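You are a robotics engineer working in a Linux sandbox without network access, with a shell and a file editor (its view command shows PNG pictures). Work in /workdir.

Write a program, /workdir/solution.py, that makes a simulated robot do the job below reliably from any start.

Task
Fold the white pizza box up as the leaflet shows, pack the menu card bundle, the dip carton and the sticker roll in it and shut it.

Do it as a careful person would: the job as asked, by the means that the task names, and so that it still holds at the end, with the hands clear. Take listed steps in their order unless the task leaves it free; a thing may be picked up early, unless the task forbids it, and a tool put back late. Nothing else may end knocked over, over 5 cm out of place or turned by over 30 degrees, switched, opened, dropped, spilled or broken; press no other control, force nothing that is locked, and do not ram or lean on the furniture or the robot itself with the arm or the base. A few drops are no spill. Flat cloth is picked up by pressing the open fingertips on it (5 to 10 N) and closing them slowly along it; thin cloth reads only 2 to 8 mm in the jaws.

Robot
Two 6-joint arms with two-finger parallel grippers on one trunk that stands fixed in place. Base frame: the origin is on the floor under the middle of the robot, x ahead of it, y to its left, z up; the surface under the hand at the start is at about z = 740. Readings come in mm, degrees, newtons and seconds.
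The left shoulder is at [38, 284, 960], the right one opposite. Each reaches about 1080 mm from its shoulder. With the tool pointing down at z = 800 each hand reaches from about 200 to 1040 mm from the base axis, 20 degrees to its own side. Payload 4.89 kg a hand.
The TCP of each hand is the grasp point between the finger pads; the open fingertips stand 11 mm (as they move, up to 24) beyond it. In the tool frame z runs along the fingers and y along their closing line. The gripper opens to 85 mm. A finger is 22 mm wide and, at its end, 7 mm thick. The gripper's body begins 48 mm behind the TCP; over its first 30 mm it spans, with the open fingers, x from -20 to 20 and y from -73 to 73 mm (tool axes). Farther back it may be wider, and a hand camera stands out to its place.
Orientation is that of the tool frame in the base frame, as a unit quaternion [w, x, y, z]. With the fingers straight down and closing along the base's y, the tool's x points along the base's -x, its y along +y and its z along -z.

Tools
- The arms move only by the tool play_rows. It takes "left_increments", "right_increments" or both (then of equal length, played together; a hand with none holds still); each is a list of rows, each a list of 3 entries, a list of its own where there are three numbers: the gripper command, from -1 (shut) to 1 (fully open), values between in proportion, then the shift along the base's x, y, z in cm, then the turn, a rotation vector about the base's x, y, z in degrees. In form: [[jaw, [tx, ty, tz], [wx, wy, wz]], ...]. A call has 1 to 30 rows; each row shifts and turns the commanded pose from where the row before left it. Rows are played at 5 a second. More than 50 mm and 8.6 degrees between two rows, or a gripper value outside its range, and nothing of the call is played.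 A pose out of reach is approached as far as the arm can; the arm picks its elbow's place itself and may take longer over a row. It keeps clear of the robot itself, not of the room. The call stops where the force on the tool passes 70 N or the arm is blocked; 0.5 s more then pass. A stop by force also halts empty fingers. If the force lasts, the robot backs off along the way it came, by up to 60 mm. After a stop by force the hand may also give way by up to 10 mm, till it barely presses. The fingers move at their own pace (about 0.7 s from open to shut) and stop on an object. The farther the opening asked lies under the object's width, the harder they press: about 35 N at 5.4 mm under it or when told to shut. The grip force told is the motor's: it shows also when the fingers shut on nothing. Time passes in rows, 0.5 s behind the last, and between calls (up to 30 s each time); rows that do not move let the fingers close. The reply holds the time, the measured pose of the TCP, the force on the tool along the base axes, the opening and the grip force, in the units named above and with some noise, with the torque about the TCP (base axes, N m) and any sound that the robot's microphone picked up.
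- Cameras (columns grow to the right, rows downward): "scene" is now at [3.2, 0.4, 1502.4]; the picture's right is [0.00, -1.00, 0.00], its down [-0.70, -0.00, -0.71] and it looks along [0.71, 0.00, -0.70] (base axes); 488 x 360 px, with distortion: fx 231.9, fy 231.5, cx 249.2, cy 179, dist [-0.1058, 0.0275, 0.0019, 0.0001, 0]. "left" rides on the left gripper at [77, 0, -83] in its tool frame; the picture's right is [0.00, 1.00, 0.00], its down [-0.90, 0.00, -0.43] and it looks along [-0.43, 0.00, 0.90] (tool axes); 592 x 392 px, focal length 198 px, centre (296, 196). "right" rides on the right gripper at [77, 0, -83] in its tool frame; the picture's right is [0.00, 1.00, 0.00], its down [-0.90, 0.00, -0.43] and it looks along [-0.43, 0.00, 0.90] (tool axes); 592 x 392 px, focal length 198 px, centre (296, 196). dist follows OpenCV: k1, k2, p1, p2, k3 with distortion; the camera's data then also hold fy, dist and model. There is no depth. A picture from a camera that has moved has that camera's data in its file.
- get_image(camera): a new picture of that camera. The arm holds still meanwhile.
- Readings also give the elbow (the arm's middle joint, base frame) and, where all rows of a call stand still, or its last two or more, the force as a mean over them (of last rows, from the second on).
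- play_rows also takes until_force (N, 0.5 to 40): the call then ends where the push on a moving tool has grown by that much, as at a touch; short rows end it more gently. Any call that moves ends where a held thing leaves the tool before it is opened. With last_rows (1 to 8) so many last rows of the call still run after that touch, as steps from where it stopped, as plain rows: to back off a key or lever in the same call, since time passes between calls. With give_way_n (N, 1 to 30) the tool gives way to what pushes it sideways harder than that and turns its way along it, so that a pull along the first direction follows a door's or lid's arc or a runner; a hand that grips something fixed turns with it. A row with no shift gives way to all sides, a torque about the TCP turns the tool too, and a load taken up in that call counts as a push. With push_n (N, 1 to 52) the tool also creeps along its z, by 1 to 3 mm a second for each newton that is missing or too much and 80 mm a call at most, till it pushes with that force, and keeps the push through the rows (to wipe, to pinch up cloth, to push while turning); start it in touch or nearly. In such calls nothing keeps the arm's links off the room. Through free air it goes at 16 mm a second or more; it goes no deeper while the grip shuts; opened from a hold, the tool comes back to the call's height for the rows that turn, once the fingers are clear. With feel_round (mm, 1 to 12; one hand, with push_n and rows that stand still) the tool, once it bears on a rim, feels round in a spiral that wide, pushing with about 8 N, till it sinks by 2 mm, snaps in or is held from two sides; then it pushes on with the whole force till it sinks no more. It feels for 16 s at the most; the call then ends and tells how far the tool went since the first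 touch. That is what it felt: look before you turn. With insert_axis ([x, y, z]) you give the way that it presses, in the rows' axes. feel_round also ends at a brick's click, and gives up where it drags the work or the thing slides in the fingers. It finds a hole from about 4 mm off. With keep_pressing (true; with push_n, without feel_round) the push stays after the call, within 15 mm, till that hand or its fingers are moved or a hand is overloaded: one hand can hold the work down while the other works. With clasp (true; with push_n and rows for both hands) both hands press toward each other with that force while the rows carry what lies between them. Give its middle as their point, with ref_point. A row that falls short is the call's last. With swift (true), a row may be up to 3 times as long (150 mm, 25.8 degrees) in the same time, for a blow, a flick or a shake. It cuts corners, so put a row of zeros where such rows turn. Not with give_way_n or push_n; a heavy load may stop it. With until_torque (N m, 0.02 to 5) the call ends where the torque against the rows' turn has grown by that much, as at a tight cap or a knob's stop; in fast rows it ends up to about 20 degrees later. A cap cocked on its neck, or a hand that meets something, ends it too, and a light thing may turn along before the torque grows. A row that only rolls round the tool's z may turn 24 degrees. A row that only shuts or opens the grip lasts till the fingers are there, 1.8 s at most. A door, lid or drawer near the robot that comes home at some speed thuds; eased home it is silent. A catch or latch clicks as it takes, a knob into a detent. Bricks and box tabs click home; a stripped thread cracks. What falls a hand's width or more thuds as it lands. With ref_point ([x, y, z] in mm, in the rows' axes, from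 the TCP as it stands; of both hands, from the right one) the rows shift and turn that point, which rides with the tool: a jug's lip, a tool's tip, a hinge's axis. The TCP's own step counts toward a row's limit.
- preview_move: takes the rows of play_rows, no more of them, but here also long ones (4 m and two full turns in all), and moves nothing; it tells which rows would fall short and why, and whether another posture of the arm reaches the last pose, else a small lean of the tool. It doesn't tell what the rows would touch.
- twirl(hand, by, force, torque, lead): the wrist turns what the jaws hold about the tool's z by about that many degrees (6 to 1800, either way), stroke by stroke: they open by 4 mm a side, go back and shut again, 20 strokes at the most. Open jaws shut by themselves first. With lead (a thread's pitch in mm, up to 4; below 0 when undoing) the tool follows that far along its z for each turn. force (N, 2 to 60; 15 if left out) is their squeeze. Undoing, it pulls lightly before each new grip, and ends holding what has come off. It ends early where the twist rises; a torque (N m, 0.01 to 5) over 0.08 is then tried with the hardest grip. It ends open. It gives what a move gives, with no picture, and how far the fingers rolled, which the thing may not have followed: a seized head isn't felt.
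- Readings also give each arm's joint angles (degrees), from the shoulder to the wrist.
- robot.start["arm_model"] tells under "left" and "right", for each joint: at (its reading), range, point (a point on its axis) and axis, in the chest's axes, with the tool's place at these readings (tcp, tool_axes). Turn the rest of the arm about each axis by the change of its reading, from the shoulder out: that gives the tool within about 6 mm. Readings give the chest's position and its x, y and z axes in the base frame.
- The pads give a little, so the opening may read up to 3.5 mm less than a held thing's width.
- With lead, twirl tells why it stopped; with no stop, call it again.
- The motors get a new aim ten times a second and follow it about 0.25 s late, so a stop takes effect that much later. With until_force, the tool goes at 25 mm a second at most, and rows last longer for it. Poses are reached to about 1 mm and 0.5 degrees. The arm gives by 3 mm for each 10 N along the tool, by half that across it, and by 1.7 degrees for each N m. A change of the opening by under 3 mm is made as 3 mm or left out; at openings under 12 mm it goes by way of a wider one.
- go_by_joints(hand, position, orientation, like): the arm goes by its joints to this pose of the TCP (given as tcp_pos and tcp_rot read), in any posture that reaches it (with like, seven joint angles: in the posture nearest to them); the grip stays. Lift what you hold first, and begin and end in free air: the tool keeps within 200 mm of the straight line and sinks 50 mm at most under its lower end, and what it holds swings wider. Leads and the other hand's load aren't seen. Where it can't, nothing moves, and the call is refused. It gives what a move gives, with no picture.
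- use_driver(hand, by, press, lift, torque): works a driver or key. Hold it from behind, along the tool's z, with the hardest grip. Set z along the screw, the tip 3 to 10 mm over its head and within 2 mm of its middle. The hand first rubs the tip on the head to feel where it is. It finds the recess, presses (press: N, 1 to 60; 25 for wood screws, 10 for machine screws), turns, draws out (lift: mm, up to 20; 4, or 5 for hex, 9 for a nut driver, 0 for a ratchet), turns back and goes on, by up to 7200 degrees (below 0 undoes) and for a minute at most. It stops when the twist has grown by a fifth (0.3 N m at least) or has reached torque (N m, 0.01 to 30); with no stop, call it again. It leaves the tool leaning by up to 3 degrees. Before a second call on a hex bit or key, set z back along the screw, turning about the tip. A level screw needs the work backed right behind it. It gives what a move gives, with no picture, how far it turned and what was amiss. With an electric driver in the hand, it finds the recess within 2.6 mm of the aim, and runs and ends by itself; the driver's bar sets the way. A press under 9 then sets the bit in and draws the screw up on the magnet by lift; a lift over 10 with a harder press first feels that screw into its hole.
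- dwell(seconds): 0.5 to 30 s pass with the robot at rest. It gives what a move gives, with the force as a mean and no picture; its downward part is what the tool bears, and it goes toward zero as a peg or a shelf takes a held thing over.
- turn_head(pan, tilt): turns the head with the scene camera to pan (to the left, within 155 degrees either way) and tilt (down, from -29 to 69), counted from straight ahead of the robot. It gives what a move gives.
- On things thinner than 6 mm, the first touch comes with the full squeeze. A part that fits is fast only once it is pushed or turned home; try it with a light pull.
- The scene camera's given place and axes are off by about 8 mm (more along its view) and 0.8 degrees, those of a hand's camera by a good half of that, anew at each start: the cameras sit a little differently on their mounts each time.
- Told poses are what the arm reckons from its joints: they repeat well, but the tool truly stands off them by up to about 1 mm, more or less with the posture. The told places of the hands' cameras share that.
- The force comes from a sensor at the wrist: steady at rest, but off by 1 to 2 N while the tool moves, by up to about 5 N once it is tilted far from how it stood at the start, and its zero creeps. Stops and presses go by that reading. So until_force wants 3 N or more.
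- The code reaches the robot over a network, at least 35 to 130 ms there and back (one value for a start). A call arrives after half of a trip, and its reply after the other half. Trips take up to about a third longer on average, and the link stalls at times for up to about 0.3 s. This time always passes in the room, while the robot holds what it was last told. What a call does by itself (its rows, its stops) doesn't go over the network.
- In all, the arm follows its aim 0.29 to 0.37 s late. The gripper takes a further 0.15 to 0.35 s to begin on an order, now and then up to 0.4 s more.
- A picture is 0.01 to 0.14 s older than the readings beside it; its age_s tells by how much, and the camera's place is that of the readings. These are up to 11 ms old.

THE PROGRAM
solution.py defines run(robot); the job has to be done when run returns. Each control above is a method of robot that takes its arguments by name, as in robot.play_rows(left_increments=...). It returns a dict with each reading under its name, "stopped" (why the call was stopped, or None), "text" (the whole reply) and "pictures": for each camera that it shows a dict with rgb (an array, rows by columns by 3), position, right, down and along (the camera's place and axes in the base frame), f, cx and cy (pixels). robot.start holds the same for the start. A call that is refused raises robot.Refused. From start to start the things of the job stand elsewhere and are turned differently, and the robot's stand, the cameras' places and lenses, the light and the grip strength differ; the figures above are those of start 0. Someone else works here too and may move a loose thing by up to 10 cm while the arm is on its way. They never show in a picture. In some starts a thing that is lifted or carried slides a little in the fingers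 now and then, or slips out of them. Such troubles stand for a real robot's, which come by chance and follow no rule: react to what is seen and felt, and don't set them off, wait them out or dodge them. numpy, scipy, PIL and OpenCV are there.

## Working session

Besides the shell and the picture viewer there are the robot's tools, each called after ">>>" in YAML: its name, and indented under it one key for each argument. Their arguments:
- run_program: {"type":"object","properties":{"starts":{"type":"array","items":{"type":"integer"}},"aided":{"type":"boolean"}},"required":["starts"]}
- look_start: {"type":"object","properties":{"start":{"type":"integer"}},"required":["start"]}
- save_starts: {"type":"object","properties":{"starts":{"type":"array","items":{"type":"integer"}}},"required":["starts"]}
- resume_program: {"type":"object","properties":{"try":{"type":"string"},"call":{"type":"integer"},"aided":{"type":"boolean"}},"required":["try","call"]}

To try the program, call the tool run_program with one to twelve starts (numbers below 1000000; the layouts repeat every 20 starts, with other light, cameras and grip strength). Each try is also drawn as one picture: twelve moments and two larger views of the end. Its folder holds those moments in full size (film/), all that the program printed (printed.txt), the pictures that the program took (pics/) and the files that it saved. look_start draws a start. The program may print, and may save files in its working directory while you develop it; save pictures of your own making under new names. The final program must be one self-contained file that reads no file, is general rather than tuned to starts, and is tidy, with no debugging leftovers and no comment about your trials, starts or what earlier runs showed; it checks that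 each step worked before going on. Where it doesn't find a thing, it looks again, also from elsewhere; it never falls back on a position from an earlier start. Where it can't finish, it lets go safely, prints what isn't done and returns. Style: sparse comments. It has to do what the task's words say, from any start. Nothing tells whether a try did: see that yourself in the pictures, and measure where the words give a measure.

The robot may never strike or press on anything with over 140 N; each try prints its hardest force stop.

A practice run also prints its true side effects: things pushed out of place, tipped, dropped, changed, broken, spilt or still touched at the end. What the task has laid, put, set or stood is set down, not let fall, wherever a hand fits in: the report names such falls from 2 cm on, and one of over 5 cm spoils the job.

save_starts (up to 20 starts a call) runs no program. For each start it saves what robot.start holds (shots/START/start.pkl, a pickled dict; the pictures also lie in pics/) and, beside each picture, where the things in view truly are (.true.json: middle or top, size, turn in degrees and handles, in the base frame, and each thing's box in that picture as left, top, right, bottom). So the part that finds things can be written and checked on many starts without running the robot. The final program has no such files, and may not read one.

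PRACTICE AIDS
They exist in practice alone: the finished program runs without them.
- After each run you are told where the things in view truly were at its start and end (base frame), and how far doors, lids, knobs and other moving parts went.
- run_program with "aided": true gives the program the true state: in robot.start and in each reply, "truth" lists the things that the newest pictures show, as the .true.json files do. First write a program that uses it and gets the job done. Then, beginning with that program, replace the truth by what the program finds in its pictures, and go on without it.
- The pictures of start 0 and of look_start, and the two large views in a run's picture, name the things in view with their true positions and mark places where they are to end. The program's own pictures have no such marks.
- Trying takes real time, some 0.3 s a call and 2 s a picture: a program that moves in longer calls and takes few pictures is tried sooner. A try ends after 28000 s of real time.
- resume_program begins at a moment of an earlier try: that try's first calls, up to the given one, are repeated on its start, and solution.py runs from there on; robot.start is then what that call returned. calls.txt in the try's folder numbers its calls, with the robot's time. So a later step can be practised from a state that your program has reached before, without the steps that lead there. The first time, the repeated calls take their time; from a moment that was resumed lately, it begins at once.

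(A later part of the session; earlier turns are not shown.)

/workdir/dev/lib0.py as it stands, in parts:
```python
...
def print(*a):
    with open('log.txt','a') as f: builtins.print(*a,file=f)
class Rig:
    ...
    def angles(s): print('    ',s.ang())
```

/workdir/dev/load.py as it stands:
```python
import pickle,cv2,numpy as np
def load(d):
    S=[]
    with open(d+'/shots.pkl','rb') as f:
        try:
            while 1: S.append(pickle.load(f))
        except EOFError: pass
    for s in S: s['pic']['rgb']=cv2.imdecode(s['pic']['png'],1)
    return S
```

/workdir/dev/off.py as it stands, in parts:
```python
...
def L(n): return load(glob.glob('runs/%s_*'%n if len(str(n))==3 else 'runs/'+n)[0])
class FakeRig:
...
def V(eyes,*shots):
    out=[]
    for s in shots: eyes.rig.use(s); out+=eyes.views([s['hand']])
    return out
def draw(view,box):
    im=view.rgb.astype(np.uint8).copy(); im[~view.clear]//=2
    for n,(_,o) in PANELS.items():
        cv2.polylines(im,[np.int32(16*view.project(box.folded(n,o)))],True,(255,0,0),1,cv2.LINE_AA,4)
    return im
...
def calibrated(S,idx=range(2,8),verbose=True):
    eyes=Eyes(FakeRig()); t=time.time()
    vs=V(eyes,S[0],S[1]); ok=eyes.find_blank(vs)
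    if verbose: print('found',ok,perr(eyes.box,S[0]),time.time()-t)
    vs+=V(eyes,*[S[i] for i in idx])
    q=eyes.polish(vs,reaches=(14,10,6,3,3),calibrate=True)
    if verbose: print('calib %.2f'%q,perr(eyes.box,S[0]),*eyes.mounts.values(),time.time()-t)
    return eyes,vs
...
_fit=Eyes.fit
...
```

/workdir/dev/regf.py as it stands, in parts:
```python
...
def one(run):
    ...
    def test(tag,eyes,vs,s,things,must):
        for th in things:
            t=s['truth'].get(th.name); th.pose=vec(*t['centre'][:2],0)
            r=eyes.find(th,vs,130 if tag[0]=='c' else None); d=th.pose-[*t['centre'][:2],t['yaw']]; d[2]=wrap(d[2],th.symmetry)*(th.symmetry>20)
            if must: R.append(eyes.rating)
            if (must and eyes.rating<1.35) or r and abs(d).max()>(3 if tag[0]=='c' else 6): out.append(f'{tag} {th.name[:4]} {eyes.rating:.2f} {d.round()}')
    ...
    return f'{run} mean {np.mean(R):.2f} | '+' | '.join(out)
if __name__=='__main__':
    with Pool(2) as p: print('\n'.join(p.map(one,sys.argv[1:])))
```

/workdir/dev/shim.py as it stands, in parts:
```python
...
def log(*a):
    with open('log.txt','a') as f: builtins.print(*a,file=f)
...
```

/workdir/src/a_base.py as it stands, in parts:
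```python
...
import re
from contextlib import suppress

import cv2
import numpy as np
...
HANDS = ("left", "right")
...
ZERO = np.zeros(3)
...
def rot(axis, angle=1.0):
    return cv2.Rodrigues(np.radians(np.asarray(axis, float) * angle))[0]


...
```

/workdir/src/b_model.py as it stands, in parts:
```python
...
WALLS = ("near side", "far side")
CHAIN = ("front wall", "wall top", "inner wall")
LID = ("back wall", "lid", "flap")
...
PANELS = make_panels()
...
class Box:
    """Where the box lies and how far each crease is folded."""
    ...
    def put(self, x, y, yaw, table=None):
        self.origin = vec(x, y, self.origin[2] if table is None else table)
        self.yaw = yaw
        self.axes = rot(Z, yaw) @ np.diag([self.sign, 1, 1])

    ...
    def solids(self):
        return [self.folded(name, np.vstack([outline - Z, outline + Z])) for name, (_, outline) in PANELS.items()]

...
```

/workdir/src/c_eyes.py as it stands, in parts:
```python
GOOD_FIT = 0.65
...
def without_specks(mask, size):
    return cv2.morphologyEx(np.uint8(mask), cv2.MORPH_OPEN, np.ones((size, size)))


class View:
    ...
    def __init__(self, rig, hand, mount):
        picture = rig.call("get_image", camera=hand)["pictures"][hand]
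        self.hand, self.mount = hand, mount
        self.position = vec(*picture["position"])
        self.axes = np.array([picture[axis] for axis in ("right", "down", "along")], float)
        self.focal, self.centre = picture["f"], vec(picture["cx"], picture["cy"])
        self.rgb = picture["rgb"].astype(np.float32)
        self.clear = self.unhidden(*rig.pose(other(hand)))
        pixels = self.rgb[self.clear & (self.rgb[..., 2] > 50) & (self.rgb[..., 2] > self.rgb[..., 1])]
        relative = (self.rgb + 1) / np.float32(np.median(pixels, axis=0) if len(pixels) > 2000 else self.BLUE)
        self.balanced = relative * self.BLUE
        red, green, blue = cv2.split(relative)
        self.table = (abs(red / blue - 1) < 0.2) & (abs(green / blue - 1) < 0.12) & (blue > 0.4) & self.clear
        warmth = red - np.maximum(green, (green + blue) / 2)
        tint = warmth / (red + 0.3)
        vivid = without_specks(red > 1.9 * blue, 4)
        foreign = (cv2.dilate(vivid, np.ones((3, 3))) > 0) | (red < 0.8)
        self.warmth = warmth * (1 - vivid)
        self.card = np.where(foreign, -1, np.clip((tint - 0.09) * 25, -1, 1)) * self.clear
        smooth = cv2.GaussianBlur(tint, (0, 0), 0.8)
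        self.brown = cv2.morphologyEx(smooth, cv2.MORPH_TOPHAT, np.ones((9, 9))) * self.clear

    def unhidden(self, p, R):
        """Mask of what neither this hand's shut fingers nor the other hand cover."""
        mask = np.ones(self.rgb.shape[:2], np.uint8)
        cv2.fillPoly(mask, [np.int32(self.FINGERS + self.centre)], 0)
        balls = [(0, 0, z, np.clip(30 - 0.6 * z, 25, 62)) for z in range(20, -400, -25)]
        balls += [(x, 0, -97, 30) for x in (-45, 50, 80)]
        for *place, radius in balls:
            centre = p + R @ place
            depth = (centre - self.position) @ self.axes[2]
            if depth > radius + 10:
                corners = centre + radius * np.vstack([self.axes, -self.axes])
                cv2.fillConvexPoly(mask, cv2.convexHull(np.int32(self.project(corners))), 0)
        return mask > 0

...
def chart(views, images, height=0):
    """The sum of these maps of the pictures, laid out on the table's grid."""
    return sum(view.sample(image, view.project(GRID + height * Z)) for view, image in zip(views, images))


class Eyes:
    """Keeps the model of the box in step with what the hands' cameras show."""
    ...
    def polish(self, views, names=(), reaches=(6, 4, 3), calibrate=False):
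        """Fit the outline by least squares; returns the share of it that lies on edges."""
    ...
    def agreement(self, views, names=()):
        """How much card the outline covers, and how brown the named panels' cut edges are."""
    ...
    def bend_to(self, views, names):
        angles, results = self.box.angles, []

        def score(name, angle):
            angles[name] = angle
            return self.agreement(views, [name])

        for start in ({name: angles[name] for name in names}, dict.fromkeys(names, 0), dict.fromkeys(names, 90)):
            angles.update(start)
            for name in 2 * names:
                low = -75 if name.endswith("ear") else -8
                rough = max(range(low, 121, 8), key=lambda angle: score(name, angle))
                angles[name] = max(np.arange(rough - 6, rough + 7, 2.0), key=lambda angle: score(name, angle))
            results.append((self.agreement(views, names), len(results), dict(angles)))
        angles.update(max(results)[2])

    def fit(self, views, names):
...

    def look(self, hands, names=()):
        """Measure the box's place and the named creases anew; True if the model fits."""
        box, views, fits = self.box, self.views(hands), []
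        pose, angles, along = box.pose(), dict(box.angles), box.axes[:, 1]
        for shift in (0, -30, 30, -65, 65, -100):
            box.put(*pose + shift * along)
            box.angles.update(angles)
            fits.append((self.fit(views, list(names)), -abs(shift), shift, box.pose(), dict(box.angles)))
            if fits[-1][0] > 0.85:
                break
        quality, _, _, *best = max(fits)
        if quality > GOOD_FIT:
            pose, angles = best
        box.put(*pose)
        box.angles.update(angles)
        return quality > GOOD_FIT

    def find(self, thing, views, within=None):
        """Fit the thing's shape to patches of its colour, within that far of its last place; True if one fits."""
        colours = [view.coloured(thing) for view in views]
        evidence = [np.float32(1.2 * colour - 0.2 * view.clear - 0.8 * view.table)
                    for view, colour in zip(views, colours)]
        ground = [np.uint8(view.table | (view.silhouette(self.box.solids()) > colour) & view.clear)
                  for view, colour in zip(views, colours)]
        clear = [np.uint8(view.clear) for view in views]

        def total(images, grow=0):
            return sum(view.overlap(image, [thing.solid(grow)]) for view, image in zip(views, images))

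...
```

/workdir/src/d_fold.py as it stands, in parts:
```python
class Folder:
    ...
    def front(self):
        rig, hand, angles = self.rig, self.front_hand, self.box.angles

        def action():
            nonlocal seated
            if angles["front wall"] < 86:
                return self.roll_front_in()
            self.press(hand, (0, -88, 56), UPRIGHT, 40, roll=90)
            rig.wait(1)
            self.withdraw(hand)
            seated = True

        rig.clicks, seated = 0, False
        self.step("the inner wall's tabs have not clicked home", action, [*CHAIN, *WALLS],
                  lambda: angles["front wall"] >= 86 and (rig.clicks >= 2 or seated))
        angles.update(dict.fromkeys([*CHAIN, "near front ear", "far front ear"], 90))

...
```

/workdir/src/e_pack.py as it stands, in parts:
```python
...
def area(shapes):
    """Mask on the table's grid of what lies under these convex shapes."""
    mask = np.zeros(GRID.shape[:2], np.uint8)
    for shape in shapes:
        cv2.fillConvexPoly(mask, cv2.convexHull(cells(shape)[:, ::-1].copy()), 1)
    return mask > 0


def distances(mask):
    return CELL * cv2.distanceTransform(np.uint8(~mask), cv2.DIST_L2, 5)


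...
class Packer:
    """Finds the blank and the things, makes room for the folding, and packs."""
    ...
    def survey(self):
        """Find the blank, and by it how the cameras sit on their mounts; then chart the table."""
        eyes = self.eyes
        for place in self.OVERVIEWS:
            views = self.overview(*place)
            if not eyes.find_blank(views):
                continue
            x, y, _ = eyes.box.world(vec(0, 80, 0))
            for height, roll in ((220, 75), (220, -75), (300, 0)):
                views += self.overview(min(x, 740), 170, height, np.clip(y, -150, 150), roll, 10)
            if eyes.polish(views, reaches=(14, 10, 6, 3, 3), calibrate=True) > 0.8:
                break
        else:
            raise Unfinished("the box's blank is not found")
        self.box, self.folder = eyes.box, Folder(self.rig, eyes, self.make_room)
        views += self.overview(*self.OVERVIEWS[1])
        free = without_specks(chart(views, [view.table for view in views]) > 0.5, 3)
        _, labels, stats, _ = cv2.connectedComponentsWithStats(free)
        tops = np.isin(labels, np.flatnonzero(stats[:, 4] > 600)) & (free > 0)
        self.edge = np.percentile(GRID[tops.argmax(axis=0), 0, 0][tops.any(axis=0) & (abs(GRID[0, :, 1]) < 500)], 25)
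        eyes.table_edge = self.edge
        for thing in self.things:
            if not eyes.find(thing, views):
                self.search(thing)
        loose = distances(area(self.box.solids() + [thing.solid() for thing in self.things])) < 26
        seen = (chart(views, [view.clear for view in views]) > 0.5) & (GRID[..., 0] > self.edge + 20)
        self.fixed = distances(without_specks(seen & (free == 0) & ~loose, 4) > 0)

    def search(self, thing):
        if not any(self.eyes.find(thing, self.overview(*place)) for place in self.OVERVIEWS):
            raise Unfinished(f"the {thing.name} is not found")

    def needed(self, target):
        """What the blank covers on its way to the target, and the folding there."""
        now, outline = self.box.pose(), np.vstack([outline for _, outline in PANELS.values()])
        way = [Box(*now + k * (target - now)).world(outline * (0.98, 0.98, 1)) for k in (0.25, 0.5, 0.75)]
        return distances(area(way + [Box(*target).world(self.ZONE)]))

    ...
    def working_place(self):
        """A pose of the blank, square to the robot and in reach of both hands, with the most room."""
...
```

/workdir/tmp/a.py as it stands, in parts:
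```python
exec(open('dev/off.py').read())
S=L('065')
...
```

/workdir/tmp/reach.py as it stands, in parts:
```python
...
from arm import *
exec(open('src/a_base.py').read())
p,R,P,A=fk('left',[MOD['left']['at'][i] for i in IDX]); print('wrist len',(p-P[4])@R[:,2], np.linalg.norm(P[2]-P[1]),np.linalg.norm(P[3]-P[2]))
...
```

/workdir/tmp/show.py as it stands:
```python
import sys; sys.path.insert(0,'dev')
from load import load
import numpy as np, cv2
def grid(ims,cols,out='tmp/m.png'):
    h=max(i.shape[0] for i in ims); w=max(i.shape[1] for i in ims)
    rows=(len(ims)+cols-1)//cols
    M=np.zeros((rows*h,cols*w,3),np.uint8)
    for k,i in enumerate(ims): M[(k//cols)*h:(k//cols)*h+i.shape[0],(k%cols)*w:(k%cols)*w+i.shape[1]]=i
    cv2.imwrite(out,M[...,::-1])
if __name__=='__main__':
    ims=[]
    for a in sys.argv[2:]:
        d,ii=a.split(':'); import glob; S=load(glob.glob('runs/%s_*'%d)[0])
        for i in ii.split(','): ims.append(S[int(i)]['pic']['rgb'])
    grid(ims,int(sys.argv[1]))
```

```bash
cd /workdir && cat > tmp/v8.py <<'P'
exec(open('dev/off.py').read())
TRAY={**dict.fromkeys([*CHAIN,*WALLS],89.5),**{n:85 for n in PANELS if n.endswith('ear')},'near front ear':90,'far front ear':90}
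def prep(run,i,pose,ang):
    S=L(run); eyes=Eyes(FakeRig())
    for s in S[:i+2]: eyes.mounts[s['hand']][:]=s['mount']
    eyes.box=Box(*pose); eyes.box.angles.update(TRAY); eyes.box.angles.update(ang)
    return eyes,V(eyes,*S[i:i+2])
if __name__=='__main__':
    ims=[]
    for run,i,pose in (('072_start107',28,(696,-57,359)),('072_start111',31,(522,55,180))):
        eyes,vs=prep(run,i,pose,{})
        print([int(eyes.box.angles.update(flap=a) or eyes.agreement(vs,['flap'])) for a in range(-8,100,8)])
        for a in (0,15,35,55):
            eyes.box.put(*pose); eyes.box.angles['flap']=a; q=eyes.polish(vs,['flap']); print(a,'%.2f %.0f'%(q,eyes.box.angles['flap']),eyes.box.pose())
        eyes.box.put(*pose); eyes.box.angles['flap']=35
        v=vs[0 if eyes.box.sign>0 else 1]
        ims+=[draw(v,eyes.box),np.dstack([np.uint8(127+127*v.card)]*3)]
    cv2.imwrite('tmp/o.png',np.vstack([np.hstack(ims[:2]),np.hstack(ims[2:])])[...,::-1])
P
python tmp/v8.py
```

```text
[34744, 34499, 34307, 34072, 33864, 33622, 33440, 33321, 33202, 33111, 33035, 32985, 32976, 32907]
0 0.98 34 [696.2 -55.1 358.6]
15 0.98 35 [696.2 -55.1 358.6]
35 0.98 36 [696.2 -55.1 358.6]
55 0.98 36 [696.2 -55.1 358.7]
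[69089, 69353, 69473, 69528, 69608, 69647, 69466, 69107, 68730, 68358, 67972, 67460, 66905, 66331]
0 0.95 36 [521.3  54.  180. ]
15 0.95 37 [521.3  54.  180. ]
35 0.95 37 [521.3  53.9 180. ]
55 0.95 38 [521.3  53.9 180. ]
```

View /workdir/tmp/o.png

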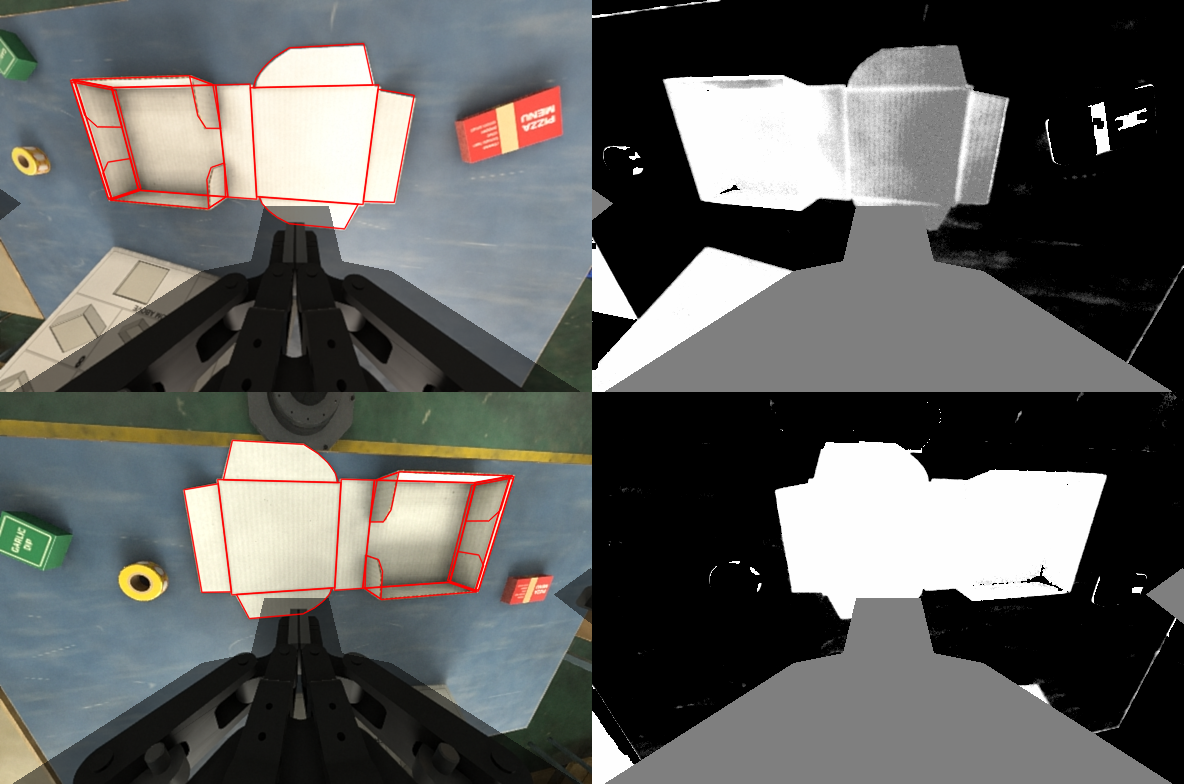

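```bash
cd /workdir && cat > tmp/v9.py <<'P'
exec(open('dev/off.py').read())
S=L('072_start112'); eyes,vs=calibrated(S); vs+=V(eyes,S[8],S[9])
free=without_specks(chart(vs,[v.table for v in vs])>0.5,3)
n,labels,stats,_=cv2.connectedComponentsWithStats(free); print([s.tolist() for s in stats if s[4]>300])
im=cv2.resize(np.dstack([free*255]*3),(592,392),interpolation=0)
a=[v.rgb.astype(np.uint8).copy() for v in vs[:2]]
for x,v in zip(a,vs): x[v.table]=x[v.table]*[1,0.5,1]
cv2.imwrite('tmp/o.png',cv2.resize(np.hstack([*a,im])[...,::-1],None,fx=.7,fy=.7,interpolation=cv2.INTER_AREA))
P
python tmp/v9.py
```

```text
Traceback (most recent call last):
  File "/workdir/tmp/v9.py", line 2, in <module>
    S=L('072_start112'); eyes,vs=calibrated(S); vs+=V(eyes,S[8],S[9])
                                 ~~~~~~~~~~^^^
  File "<string>", line 28, in calibrated
  File "<string>", line 24, in perr
TypeError: unsupported operand type(s) for -: 'float' and 'NoneType'
```

View /workdir/tmp/o.png

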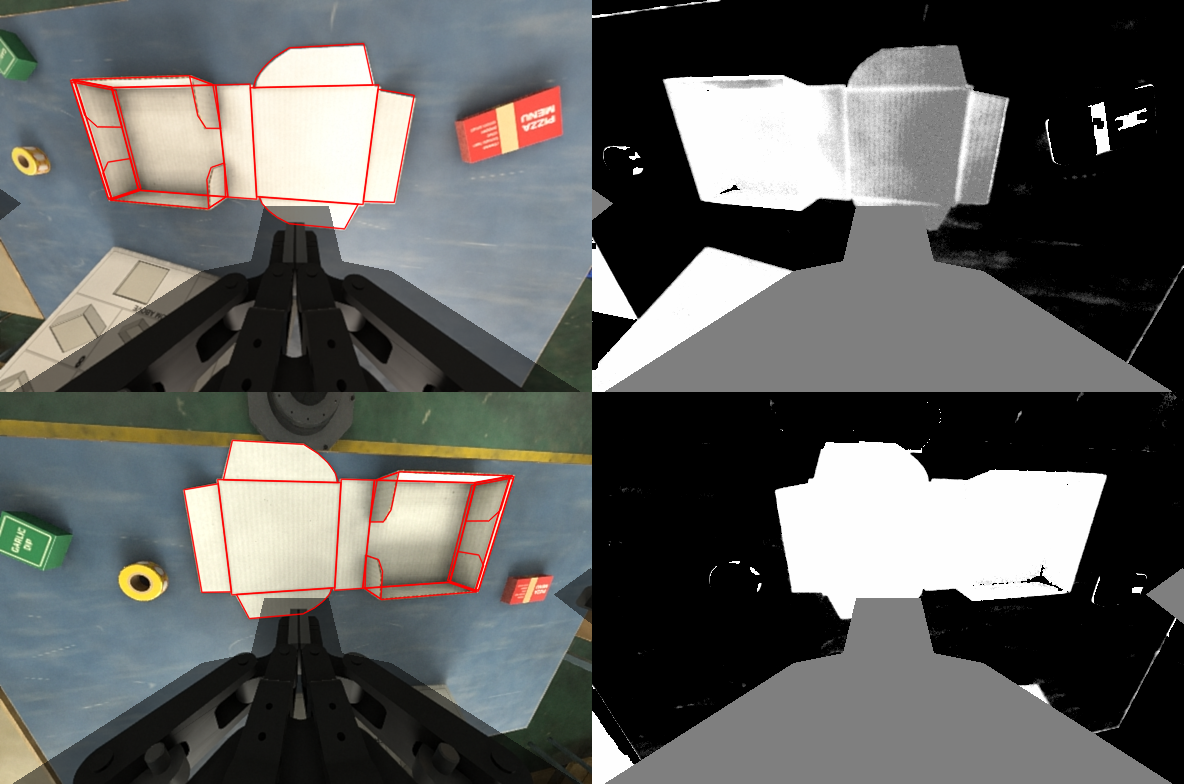

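```bash
cd /workdir && sed -i 's/calibrated(S);/calibrated(S,verbose=False);/' tmp/v9.py && python tmp/v9.py
```

```text
[[0, 0, 275, 175, 33152], [49, 0, 102, 22, 1371], [67, 20, 172, 155, 13578]]
```

View /workdir/tmp/o.png

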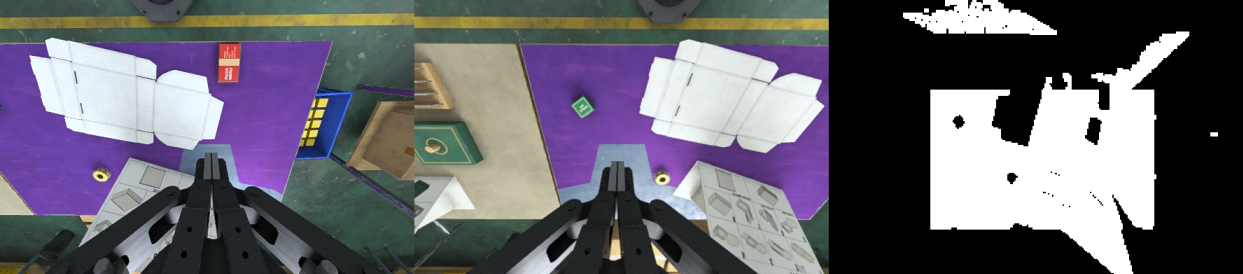

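```bash
cd /workdir && cat > tmp/v10.py <<'P'
exec(open('dev/off.py').read())
import os
rows=[]
for d in sorted(glob.glob('runs/0[5-9]*')):
    if not os.path.exists(d+'/shots.pkl') or int(d[5:8])<53: continue
    S=load(d)
    if len(S)<25: continue
    for h in HANDS:
        old,new,card=[],[],[]
        for s in [s for s in S if s['hand']==h][:40:2]+[s for s in S if s['hand']==h][1:4:2]:
            p=s['pic']['rgb'][:200].reshape(-1,3).astype(float); r,g,b=p.T
            m=(b>50)&(b>g); o=np.median(p[m],0); old.append(o[2]/o[0])
            m2=m&(b>1.12*r); o=np.median(p[m2],0); new.append(o[2]/o[0])
            c=p[(p.min(1)>170)&(p.max(1)<250)]
            if len(c)>3000: card.append(np.median(c[:,2]/c[:,0]))
        rows.append((d[5:],h[0],min(old),min(new),max(new),max(card or [0])))
R=np.array([r[2:] for r in rows]); print(len(R)); print(np.percentile(R,[0,5,50,95,100],axis=0).round(2).tolist())
for r in rows:
    if r[2]<1.15 or r[5]>1.0: print(r[:2],['%.2f'%x for x in r[2:]])
P
python tmp/v10.py
```

```text
86
[[1.06, 1.13, 1.19, 0.8], [1.11, 1.15, 1.21, 0.85], [1.21, 1.23, 1.34, 0.94], [1.38, 1.39, 1.49, 1.1], [1.44, 1.49, 1.8, 1.21]]
('056_start11', 'l') ['1.28', '1.27', '1.47', '1.13']
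('056_start8', 'r') ['1.14', '1.17', '1.30', '0.88']
('056_start9', 'l') ['1.11', '1.13', '1.19', '0.83']
('056_start9', 'r') ['1.10', '1.15', '1.20', '0.80']
('057_start12', 'l') ['1.28', '1.28', '1.35', '1.10']
('057_start13', 'l') ['1.21', '1.23', '1.26', '1.04']
('057_start15', 'l') ['1.16', '1.17', '1.25', '1.02']
('057_start19', 'l') ['1.11', '1.15', '1.21', '0.86']
('057_start19', 'r') ['1.14', '1.16', '1.26', '0.93']
('059_start13', 'l') ['1.21', '1.24', '1.26', '1.04']
('059_start17', 'l') ['1.35', '1.34', '1.52', '1.00']
('059_start18', 'l') ['1.19', '1.20', '1.31', '1.04']
('059_start18', 'r') ['1.08', '1.16', '1.21', '0.82']
('059_start4', 'l') ['1.13', '1.16', '1.26', '0.89']
('059_start4', 'r') ['1.11', '1.17', '1.30', '0.90']
('064_start25', 'l') ['1.13', '1.19', '1.29', '1.04']
('064_start29', 'l') ['1.10', '1.15', '1.20', '0.84']
('070_start100', 'l') ['1.15', '1.19', '1.27', '1.05']
('070_start100', 'r') ['1.12', '1.15', '1.27', '0.88']
('070_start102', 'l') ['1.26', '1.29', '1.37', '1.13']
('070_start102', 'r') ['1.19', '1.19', '1.80', '1.21']
('070_start104', 'l') ['1.12', '1.13', '1.23', '0.87']
('070_start105', 'l') ['1.21', '1.24', '1.38', '1.10']
('072_start106', 'r') ['1.31', '1.32', '1.46', '1.12']
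('072_start107', 'l') ['1.14', '1.19', '1.23', '1.02']
('072_start110', 'l') ['1.11', '1.18', '1.24', '1.01']
('072_start111', 'l') ['1.11', '1.16', '1.27', '0.98']
('072_start112', 'l') ['1.06', '1.49', '1.57', '1.08']
('072_start112', 'r') ['1.39', '1.38', '1.51', '1.02']
```

```bash
cd /workdir && cat dev/reg.py && cat > tmp/v11.py <<'P'
import glob,pickle,numpy as np
out=[]
for f in glob.glob('shots/*/start.pkl'):
    P=pickle.load(open(f,'rb'))['pictures']
    for h in ('left','right'):
        p=P[h]['rgb'][:200].reshape(-1,3).astype(float); r,g,b=p.T
        m=(b>50)&(b>0.97*g)&(b>r)&(r<160); o=np.median(p[m],0); out.append((o[2]/o[1],o[2]/o[0],o[0],m.mean()))
print(np.percentile(out,[0,3,10,50,90,100],axis=0).round(2).tolist())
P
python tmp/v11.py
```

```text
"""replays the logged two-hand looks of aided runs; prints the poor ones"""
exec(open('dev/off.py').read())
from multiprocessing import Pool
cv2.setNumThreads(1)
def short(n): return ''.join(w[0] for w in n.split()) if ' ' in n else n
def one(run):
    S=L(run); out=[]; Q=[]
    for line in open(f'runs/{run}/log.txt'):
        m=re.match(r'look#(\d+) t\d+ q([\d.]+).*\](.*)',line)
        if not m: continue
        i=int(m.group(1)); n=2 if i+1<len(S) and S[i+1]['hand']!=S[i]['hand'] and abs(S[i+1]['t']-S[i]['t'])<1 else 1
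        keys=re.findall(r'([a-z]+)-?\d',m.group(3)); names=[]
        for k in keys:
            c=[p for p in PANELS if short(p)==k]
            names.append(c[-1] if k=='fw' and (keys==['fw'] or 'front wall' in names) else c[0])
        eyes,vs=setup(S,i,n); box=eyes.box; T=dict(box.angles)
        box.put(*box.pose()+(3,-4,1)); box.angles.update(dict.fromkeys(names,0)); eyes.views=lambda h:vs
        eyes.look(HANDS,names); e=perr(box,S[i]); Q.append(eyes.quality)
        bad=[f'{short(k)}{box.angles[k]:.0f}({T[k]:.0f})' for k in names if abs(box.angles[k]-T[k])>6 and k not in CHAIN[1:]]
        if bad or abs(e).max()>1.8 or eyes.quality<0.8: out.append(f'  #{i} n{n} q{eyes.quality:.2f} {e} '+' '.join(bad))
    return '\n'.join([f'{run} {len(Q)} looks, mean q {np.mean(Q):.2f}']+out)
if __name__=='__main__':
    with Pool(6) as p: print('\n'.join(p.map(one,sys.argv[1:])))
[[1.02, 1.11, 72.0, 0.04], [1.04, 1.13, 77.11, 0.1], [1.05, 1.17, 82.9, 0.13], [1.11, 1.29, 94.5, 0.29], [1.17, 1.41, 112.0, 0.45], [1.21, 1.48, 121.0, 0.55]]
```

```bash
cd /workdir && cp -r src src_v72 && RUNS=$(ls runs | grep -E "^(059|064)_") && python dev/reg.py $RUNS > tmp/reg_old.txt 2>&1; python - <<'P'
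def edit(f,pairs):
    s=open('src/'+f).read()
    for a,b in pairs:
        assert s.count(a)==1,(f,a,s.count(a))
        s=s.replace(a,b)
    open('src/'+f,'w').write(s)
edit('c_eyes.py',[('''        pixels = self.rgb[self.clear & (self.rgb[..., 2] > 50) & (self.rgb[..., 2] > self.rgb[..., 1])]
        relative = (self.rgb + 1) / np.float32(np.median(pixels, axis=0) if len(pixels) > 2000 else self.BLUE)
''','''        relative = (self.rgb + 1) / self.table_colour()
'''),
('''        self.card = np.where(foreign, -1, np.clip((tint - 0.09) * 25, -1, 1)) * self.clear
''','''        glaring = self.rgb.min(axis=2) > 205
        self.card = np.select([foreign, glaring], [-1, 1], np.clip((tint - 0.09) * 25, -1, 1)) * self.clear
'''),
('''    def unhidden(self, p, R):''','''    def table_colour(self):
        """The card can look bluish too, but it is far brighter."""
        red, green, blue = cv2.split(self.rgb)
        pixels = self.rgb[self.clear & (blue > 50) & (blue > 0.97 * green) & (blue > red) & (red < 155)]
        return np.median(pixels, axis=0) if len(pixels) > 2000 else self.BLUE

    def unhidden(self, p, R):'''),
('''                low = -75 if name.endswith("ear") else -8
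                rough = max(range(low, 121, 8), key''','''                low, high = -75 if name.endswith("ear") else -8, 89 if name in LID[:2] else 121
                rough = max(range(low, high, 8), key'''),
])
s=open('src/c_eyes.py').read()
a=s.index('    def look(self'); b=s.index('    def find(self')
s=s[:a]+'''    def look(self, hands, names=()):
        """Measure the box's place and the named creases anew; True if the model fits."""
        box, views, names = self.box, self.views(hands), list(names)
        before = best = (GOOD_FIT, box.pose(), dict(box.angles))

        def restore(state, shift=ZERO):
            box.put(*state[1] + shift)
            box.angles.update(state[2])

        for shift in (0, -30, 30, -65, 65, -100):
            restore(before, shift * rot(Z, before[1][2]) @ Y)
            quality = self.fit(views, names)
            if quality > best[0]:
                best = (quality, box.pose(), dict(box.angles))
            if quality > 0.85:
                break
        # An outline can fit fairly well with one crease far out, so each is also tried from other angles.
        for name, angle in product(names, (0, 30, 60, 90)):
            if best[0] < 0.93 and abs(angle - best[2][name]) > 10 and not name.endswith("ear"):
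                restore(best)
                box.angles[name] = angle
                quality = self.polish(views, names)
                if quality > best[0] + 0.03:
                    best = (quality, box.pose(), dict(box.angles))
        restore(best)
        return best is not before

'''+s[b:]
open('src/c_eyes.py','w').write(s)
edit('a_base.py',[('from contextlib import suppress\n','from contextlib import suppress\nfrom itertools import product\n')])
P
tail -12 dev/off.py; grep -n "qs\|_fit" dev/watch.py
```

```text
    eyes=Eyes(FakeRig())
    for s in S[:i+n]: eyes.mounts[s['hand']][:]=s['mount']
    s=S[i+n-1]; eyes.box=Box(*s['pose']); eyes.box.angles.update(tang(s,eyes.box.sign))
    return eyes,V(eyes,*S[i:i+n])

_fit=Eyes.fit
def fit(s,*a):
    q=_fit(s,*a); s.qs.append(q); s.quality=max(s.qs); return q
Eyes.fit=fit
_look=Eyes.look
def look(s,*a): s.qs=[]; return _look(s,*a)
Eyes.look=look
16:_fit=Eyes.fit
18:    q=_fit(s,*a); s.qs.append(q); return q
22:    s.qs=[]; r=_look(s,hands,names); s.quality=max(s.qs)
23:    if len(s.qs)>1: log('RESTARTS',np.round(s.qs,2).tolist())
```

```bash
cd /workdir && python - <<'P'
s=open('dev/off.py').read()
s=s.replace("_fit=Eyes.fit\ndef fit(s,*a):\n    q=_fit(s,*a); s.qs.append(q); s.quality=max(s.qs); return q\nEyes.fit=fit","_fit=Eyes.polish\ndef fit(s,*a,**k):\n    q=_fit(s,*a,**k); s.qs.append(q); s.quality=max(s.qs); return q\nEyes.polish=fit; Eyes.qs=[]")
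open('dev/off.py','w').write(s)
s=open('dev/watch.py').read()
s=s.replace("_fit=Eyes.fit\ndef fit(s,*a):\n    q=_fit(s,*a); s.qs.append(q); return q\nEyes.fit=fit","_fit=Eyes.polish\ndef fit(s,*a,**k):\n    q=_fit(s,*a,**k); s.qs.append(q); return q\nEyes.polish=fit; Eyes.qs=[]")
s=s.replace("    if len(s.qs)>1: log('RESTARTS',np.round(s.qs,2).tolist())\n","")
open('dev/watch.py','w').write(s)
P
RUNS=$(ls runs | grep -E "^(059|064)_"); python dev/reg.py $RUNS > tmp/reg_new.txt 2>&1; echo OLD; cat tmp/reg_old.txt | cut -c1-90; echo NEW; cat tmp/reg_new.txt | cut -c1-90
cat > tmp/v12.py <<'P'
exec(open('tmp/v8.py').read().split("if __name__")[0])
W={'near wing':100,'far wing':100}
for run,i,pose,ang,names in (('072_start107',28,(696,-57,359),{},['flap']),('072_start111',31,(522,55,180),{},['flap']),('072_start107',34,(695,-58,359),{'back wall':22,'flap':38},LID),('072_start107',72,(686,-68,359),{**W,**dict(zip(LID,(54,50,55)))},LID)):
    eyes,vs=prep(run,i,pose,ang); eyes.views=lambda h:vs; t=time.time(); r=eyes.look(HANDS,names); print(r,'%.2f'%eyes.quality,eyes.box.pose(),[round(eyes.box.angles[n]) for n in names],'%.1fs'%(time.time()-t))
P
python tmp/v12.py; python tmp/v9.py
```

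```text
OLD
059_start13 17 looks, mean q 0.96
  #23 n2 q0.95 [ 0.  -1.   0.1] nbe80(89)
  #51 n2 q0.92 [ 0.2 -1.6  0.2] flap70(88)
059_start16 15 looks, mean q 0.96
  #21 n2 q0.94 [ 0.1 -0.1  0.1] nbe69(87)
  #52 n2 q0.89 [ 0.5 -0.7 -0.1] flap70(88)
059_start17 18 looks, mean q 0.96
  #33 n2 q0.95 [1.  0.4 0.2] nbe81(88)
  #42 n1 q0.99 [2.1 0.5 0.4] 
  #61 n2 q0.88 [ 1.  -0.2  0.8] flap70(89)
059_start18 18 looks, mean q 0.98
  #59 n2 q0.93 [1.5 0.4 0.3] flap70(88)
059_start3 15 looks, mean q 0.97
  #21 n2 q0.95 [0.5 0.1 0. ] nbe76(87) ffe92(83)
  #52 n2 q0.94 [ 0.5 -0.1 -0.1] flap70(88)
059_start4 15 looks, mean q 0.96
  #52 n2 q0.93 [-0.5 -0.3  0.1] flap71(87)
064_start23 18 looks, mean q 0.91
  #31 n2 q0.93 [-0.7 -0.4 -0.1] flap27(34)
  #34 n2 q0.94 [-0.6 -0.6 -0.1] flap27(34)
  #58 n2 q0.86 [-0.2 -0.4  0.1] flap69(88)
064_start25 25 looks, mean q 0.95
  #66 n2 q0.90 [0.  0.5 0. ] flap70(88)
064_start29 19 looks, mean q 0.95
  #24 n2 q0.96 [ 0.4 -0.5  0.1] nfe75(86) nbe98(87) fbe94(86)
  #61 n2 q0.91 [-0.1 -0.1 -0.2] flap70(89)
064_start34 17 looks, mean q 0.97
  #58 n2 q0.91 [-0.2  0.1 -0.1] flap70(88)
064_start36 17 looks, mean q 0.97
  #58 n2 q0.91 [ 0.1 -0.1  0.1] flap70(87)
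064_start38 19 looks, mean q 0.96
  #63 n2 q0.88 [0.7 0.3 0.3] flap81(88)
NEW
059_start13 17 looks, mean q 0.96
  #23 n2 q0.95 [ 0.  -1.   0.1] nbe80(89)
  #51 n2 q0.92 [ 0.2 -1.6  0.2] flap70(88)
059_start16 15 looks, mean q 0.96
  #21 n2 q0.94 [ 0.1 -0.1  0.1] nbe69(87)
  #52 n2 q0.89 [ 0.6 -0.7 -0.1] flap70(88)
059_start17 18 looks, mean q 0.96
  #33 n2 q0.95 [1.  0.4 0.2] nbe81(88)
  #42 n1 q0.99 [2.1 0.5 0.4] 
  #61 n2 q0.88 [ 1.  -0.2  0.8] flap70(89)
059_start18 18 looks, mean q 0.98
  #59 n2 q0.93 [1.5 0.4 0.3] flap70(88)
059_start3 15 looks, mean q 0.97
  #21 n2 q0.95 [0.5 0.1 0. ] nbe76(87) ffe92(83)
  #52 n2 q0.95 [ 0.5 -0.1 -0.1] flap70(88)
059_start4 15 looks, mean q 0.96
  #52 n2 q0.93 [-0.5 -0.3  0.1] flap71(87)
064_start23 18 looks, mean q 0.92
  #31 n2 q0.94 [-0.7 -0.4 -0.1] flap27(34)
  #34 n2 q0.94 [-0.6 -0.6 -0.1] flap27(34)
  #58 n2 q0.86 [-0.2 -0.4  0.1] flap69(88)
064_start25 25 looks, mean q 0.95
  #66 n2 q0.90 [-0.1  0.6  0.1] flap70(88)
064_start29 19 looks, mean q 0.96
  #24 n2 q0.96 [ 0.3 -0.5  0.1] nfe76(86) nbe98(87) fbe94(86)
  #61 n2 q0.91 [-0.1 -0.1 -0.2] flap70(89)
064_start34 17 looks, mean q 0.97
  #58 n2 q0.92 [-0.2  0.1 -0.1] flap70(88)
064_start36 17 looks, mean q 0.97
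  #58 n2 q0.91 [ 0.1 -0.1  0. ] flap70(87)
064_start38 19 looks, mean q 0.96
  #63 n2 q0.89 [0.6 0.3 0.3] flap81(88)
True 0.98 [696.2 -55.1 358.6] [36] 0.2s
True 0.95 [521.3  53.9 180. ] [37] 0.2s
True 0.97 [695.5 -57.3 358.5] [17, -1, 38] 0.5s
True 0.89 [686.4 -75.1 358.7] [86, 90, 69] 1.9s
[[0, 0, 275, 175, 38005], [65, 2, 78, 20, 782], [67, 57, 151, 89, 9257]]
```

```bash
cd /workdir && python - <<'P'
s=open('src/e_pack.py').read()
a='''        _, labels, stats, _ = cv2.connectedComponentsWithStats(free)
        tops = np.isin(labels, np.flatnonzero(stats[:, 4] > 600)) & (free > 0)
'''
b='''        _, labels, stats, _ = cv2.connectedComponentsWithStats(free)
        beside_blank = np.isin(labels, labels[distances(area(self.box.solids())) < 40])
        tops = beside_blank & (stats[labels, 4] > 600) & (free > 0)
'''
assert a in s
open('src/e_pack.py','w').write(s.replace(a,b))
P
cat > dev/regs.py <<'P'
"""replays the survey of whole runs"""
exec(open('dev/off.py').read()); exec(open('src/d_fold.py').read()); exec(open('src/e_pack.py').read())
from multiprocessing import Pool
cv2.setNumThreads(1)
def one(run):
    S=L(run); P=Packer(FakeRig()); it=iter(range(0,40,2))
    def ov(*a):
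        i=next(it); return V(P.eyes,S[i],S[i+1])
    P.overview=ov
    try: P.survey()
    except Exception as e: return f'{run} FAIL {e!r}'
    t=P.working_place(); g=P.needed(t); old=re.search(r'edge ([\d.]+) target (\[.*?\])',open(f'runs/{run}/log.txt').read())
    return f"{run[4:]} n{next(it)} e{P.edge:.0f}({old[1][:-2]}) {t.round().astype(int)[:2]}({old[2][1:-1].split()[0]}) f{P.fixed[g==0].min():.0f}"
if __name__=='__main__':
    with Pool(6) as p: print(' | '.join(p.map(one,sys.argv[1:])))
P
python dev/regs.py $(ls runs | grep -E "^(059|064|070|072)_"); python dev/regf.py $(ls runs | grep -E "^(064)_") 2>&1 | tail -12 | cut -c1-160
```

```text
start13 n10 e504(504) [672 -30](672.3) f51 | start16 n10 e456(456) [616  30](615.9) f136 | start17 n10 e504(504) [700 -70](700.3) f48 | start18 n10 e408(408) [575 -70](574.7) f72 | start3 n10 e408(408) [533 -10](532.7) f88 | start4 n10 e608(608) [ 718 -100](718.) f110 | start23 n10 e408(408) [531 -20](531.5) f88 | start25 n10 e504(504) [614  90](614.) f120 | start29 n10 e560(560) [687 170](686.6) f51 | start34 n10 e504(504) [669 -80](669.1) f64 | start36 n10 e456(456) [616  30](615.9) f136 | start38 n10 e408(408) [573 -70](573.5) f72 | start100 n10 e552(552) [ 715 -100](715.) f77 | start101 n10 e504(504) [622  40](622.3) f94 | start102 n10 e560(416) [695 -60](695.1) f104 | start103 n10 e408(408) [533 -20](532.5) f88 | start104 n10 e608(608) [ 718 -100](718.) f110 | start105 n10 e504(504) [627  90](627.2) f117 | start106 n10 e456(456) [662 110](662.2) f64 | start107 n10 e504(504) [690 -70](690.4) f94 | start108 n10 e560(560) [ 715 -170](715.) f110 | start109 n10 e560(560) [686  70](685.6) f64 | start110 n10 e456(456) [608  30](608.4) f56 | start111 n10 e408(408) [518  60](518.) f152 | start112 n10 e456(8) [622 -90](651.9) f58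 | start124 n10 e608(608) [ 718 -100](718.) f110
The above exception was the direct cause of the following exception:

Traceback (most recent call last):
  File "/workdir/dev/regf.py", line 22, in <module>
    with Pool(2) as p: print('\n'.join(p.map(one,sys.argv[1:])))
                                       ~~~~~^^^^^^^^^^^^^^^^^^
AttributeError: 'Eyes' object has no attribute 'rating'
```

```bash
cd /workdir; sed -i 's/eyes\.rating/2.0/g' dev/regf.py && python dev/regf.py $(ls runs | grep -E "^(059|064)_") 2>&1 | tail -24 | cut -c1-150; dev/build -
```

```text
059_start13 mean 2.00 | 
059_start16 mean 2.00 | c42 menu 2.00 [1. 2. 4.]
059_start17 mean 2.00 | 
059_start18 mean 2.00 | 
059_start3 mean 2.00 | 
059_start4 mean 2.00 | c42 menu 2.00 [-1. -2. -4.]
064_start23 mean 2.00 | 
064_start25 mean 2.00 | 
064_start29 mean 2.00 | 
064_start34 mean 2.00 | 
064_start36 mean 2.00 | 
064_start38 mean 2.00 | 
1417 solution.py
```

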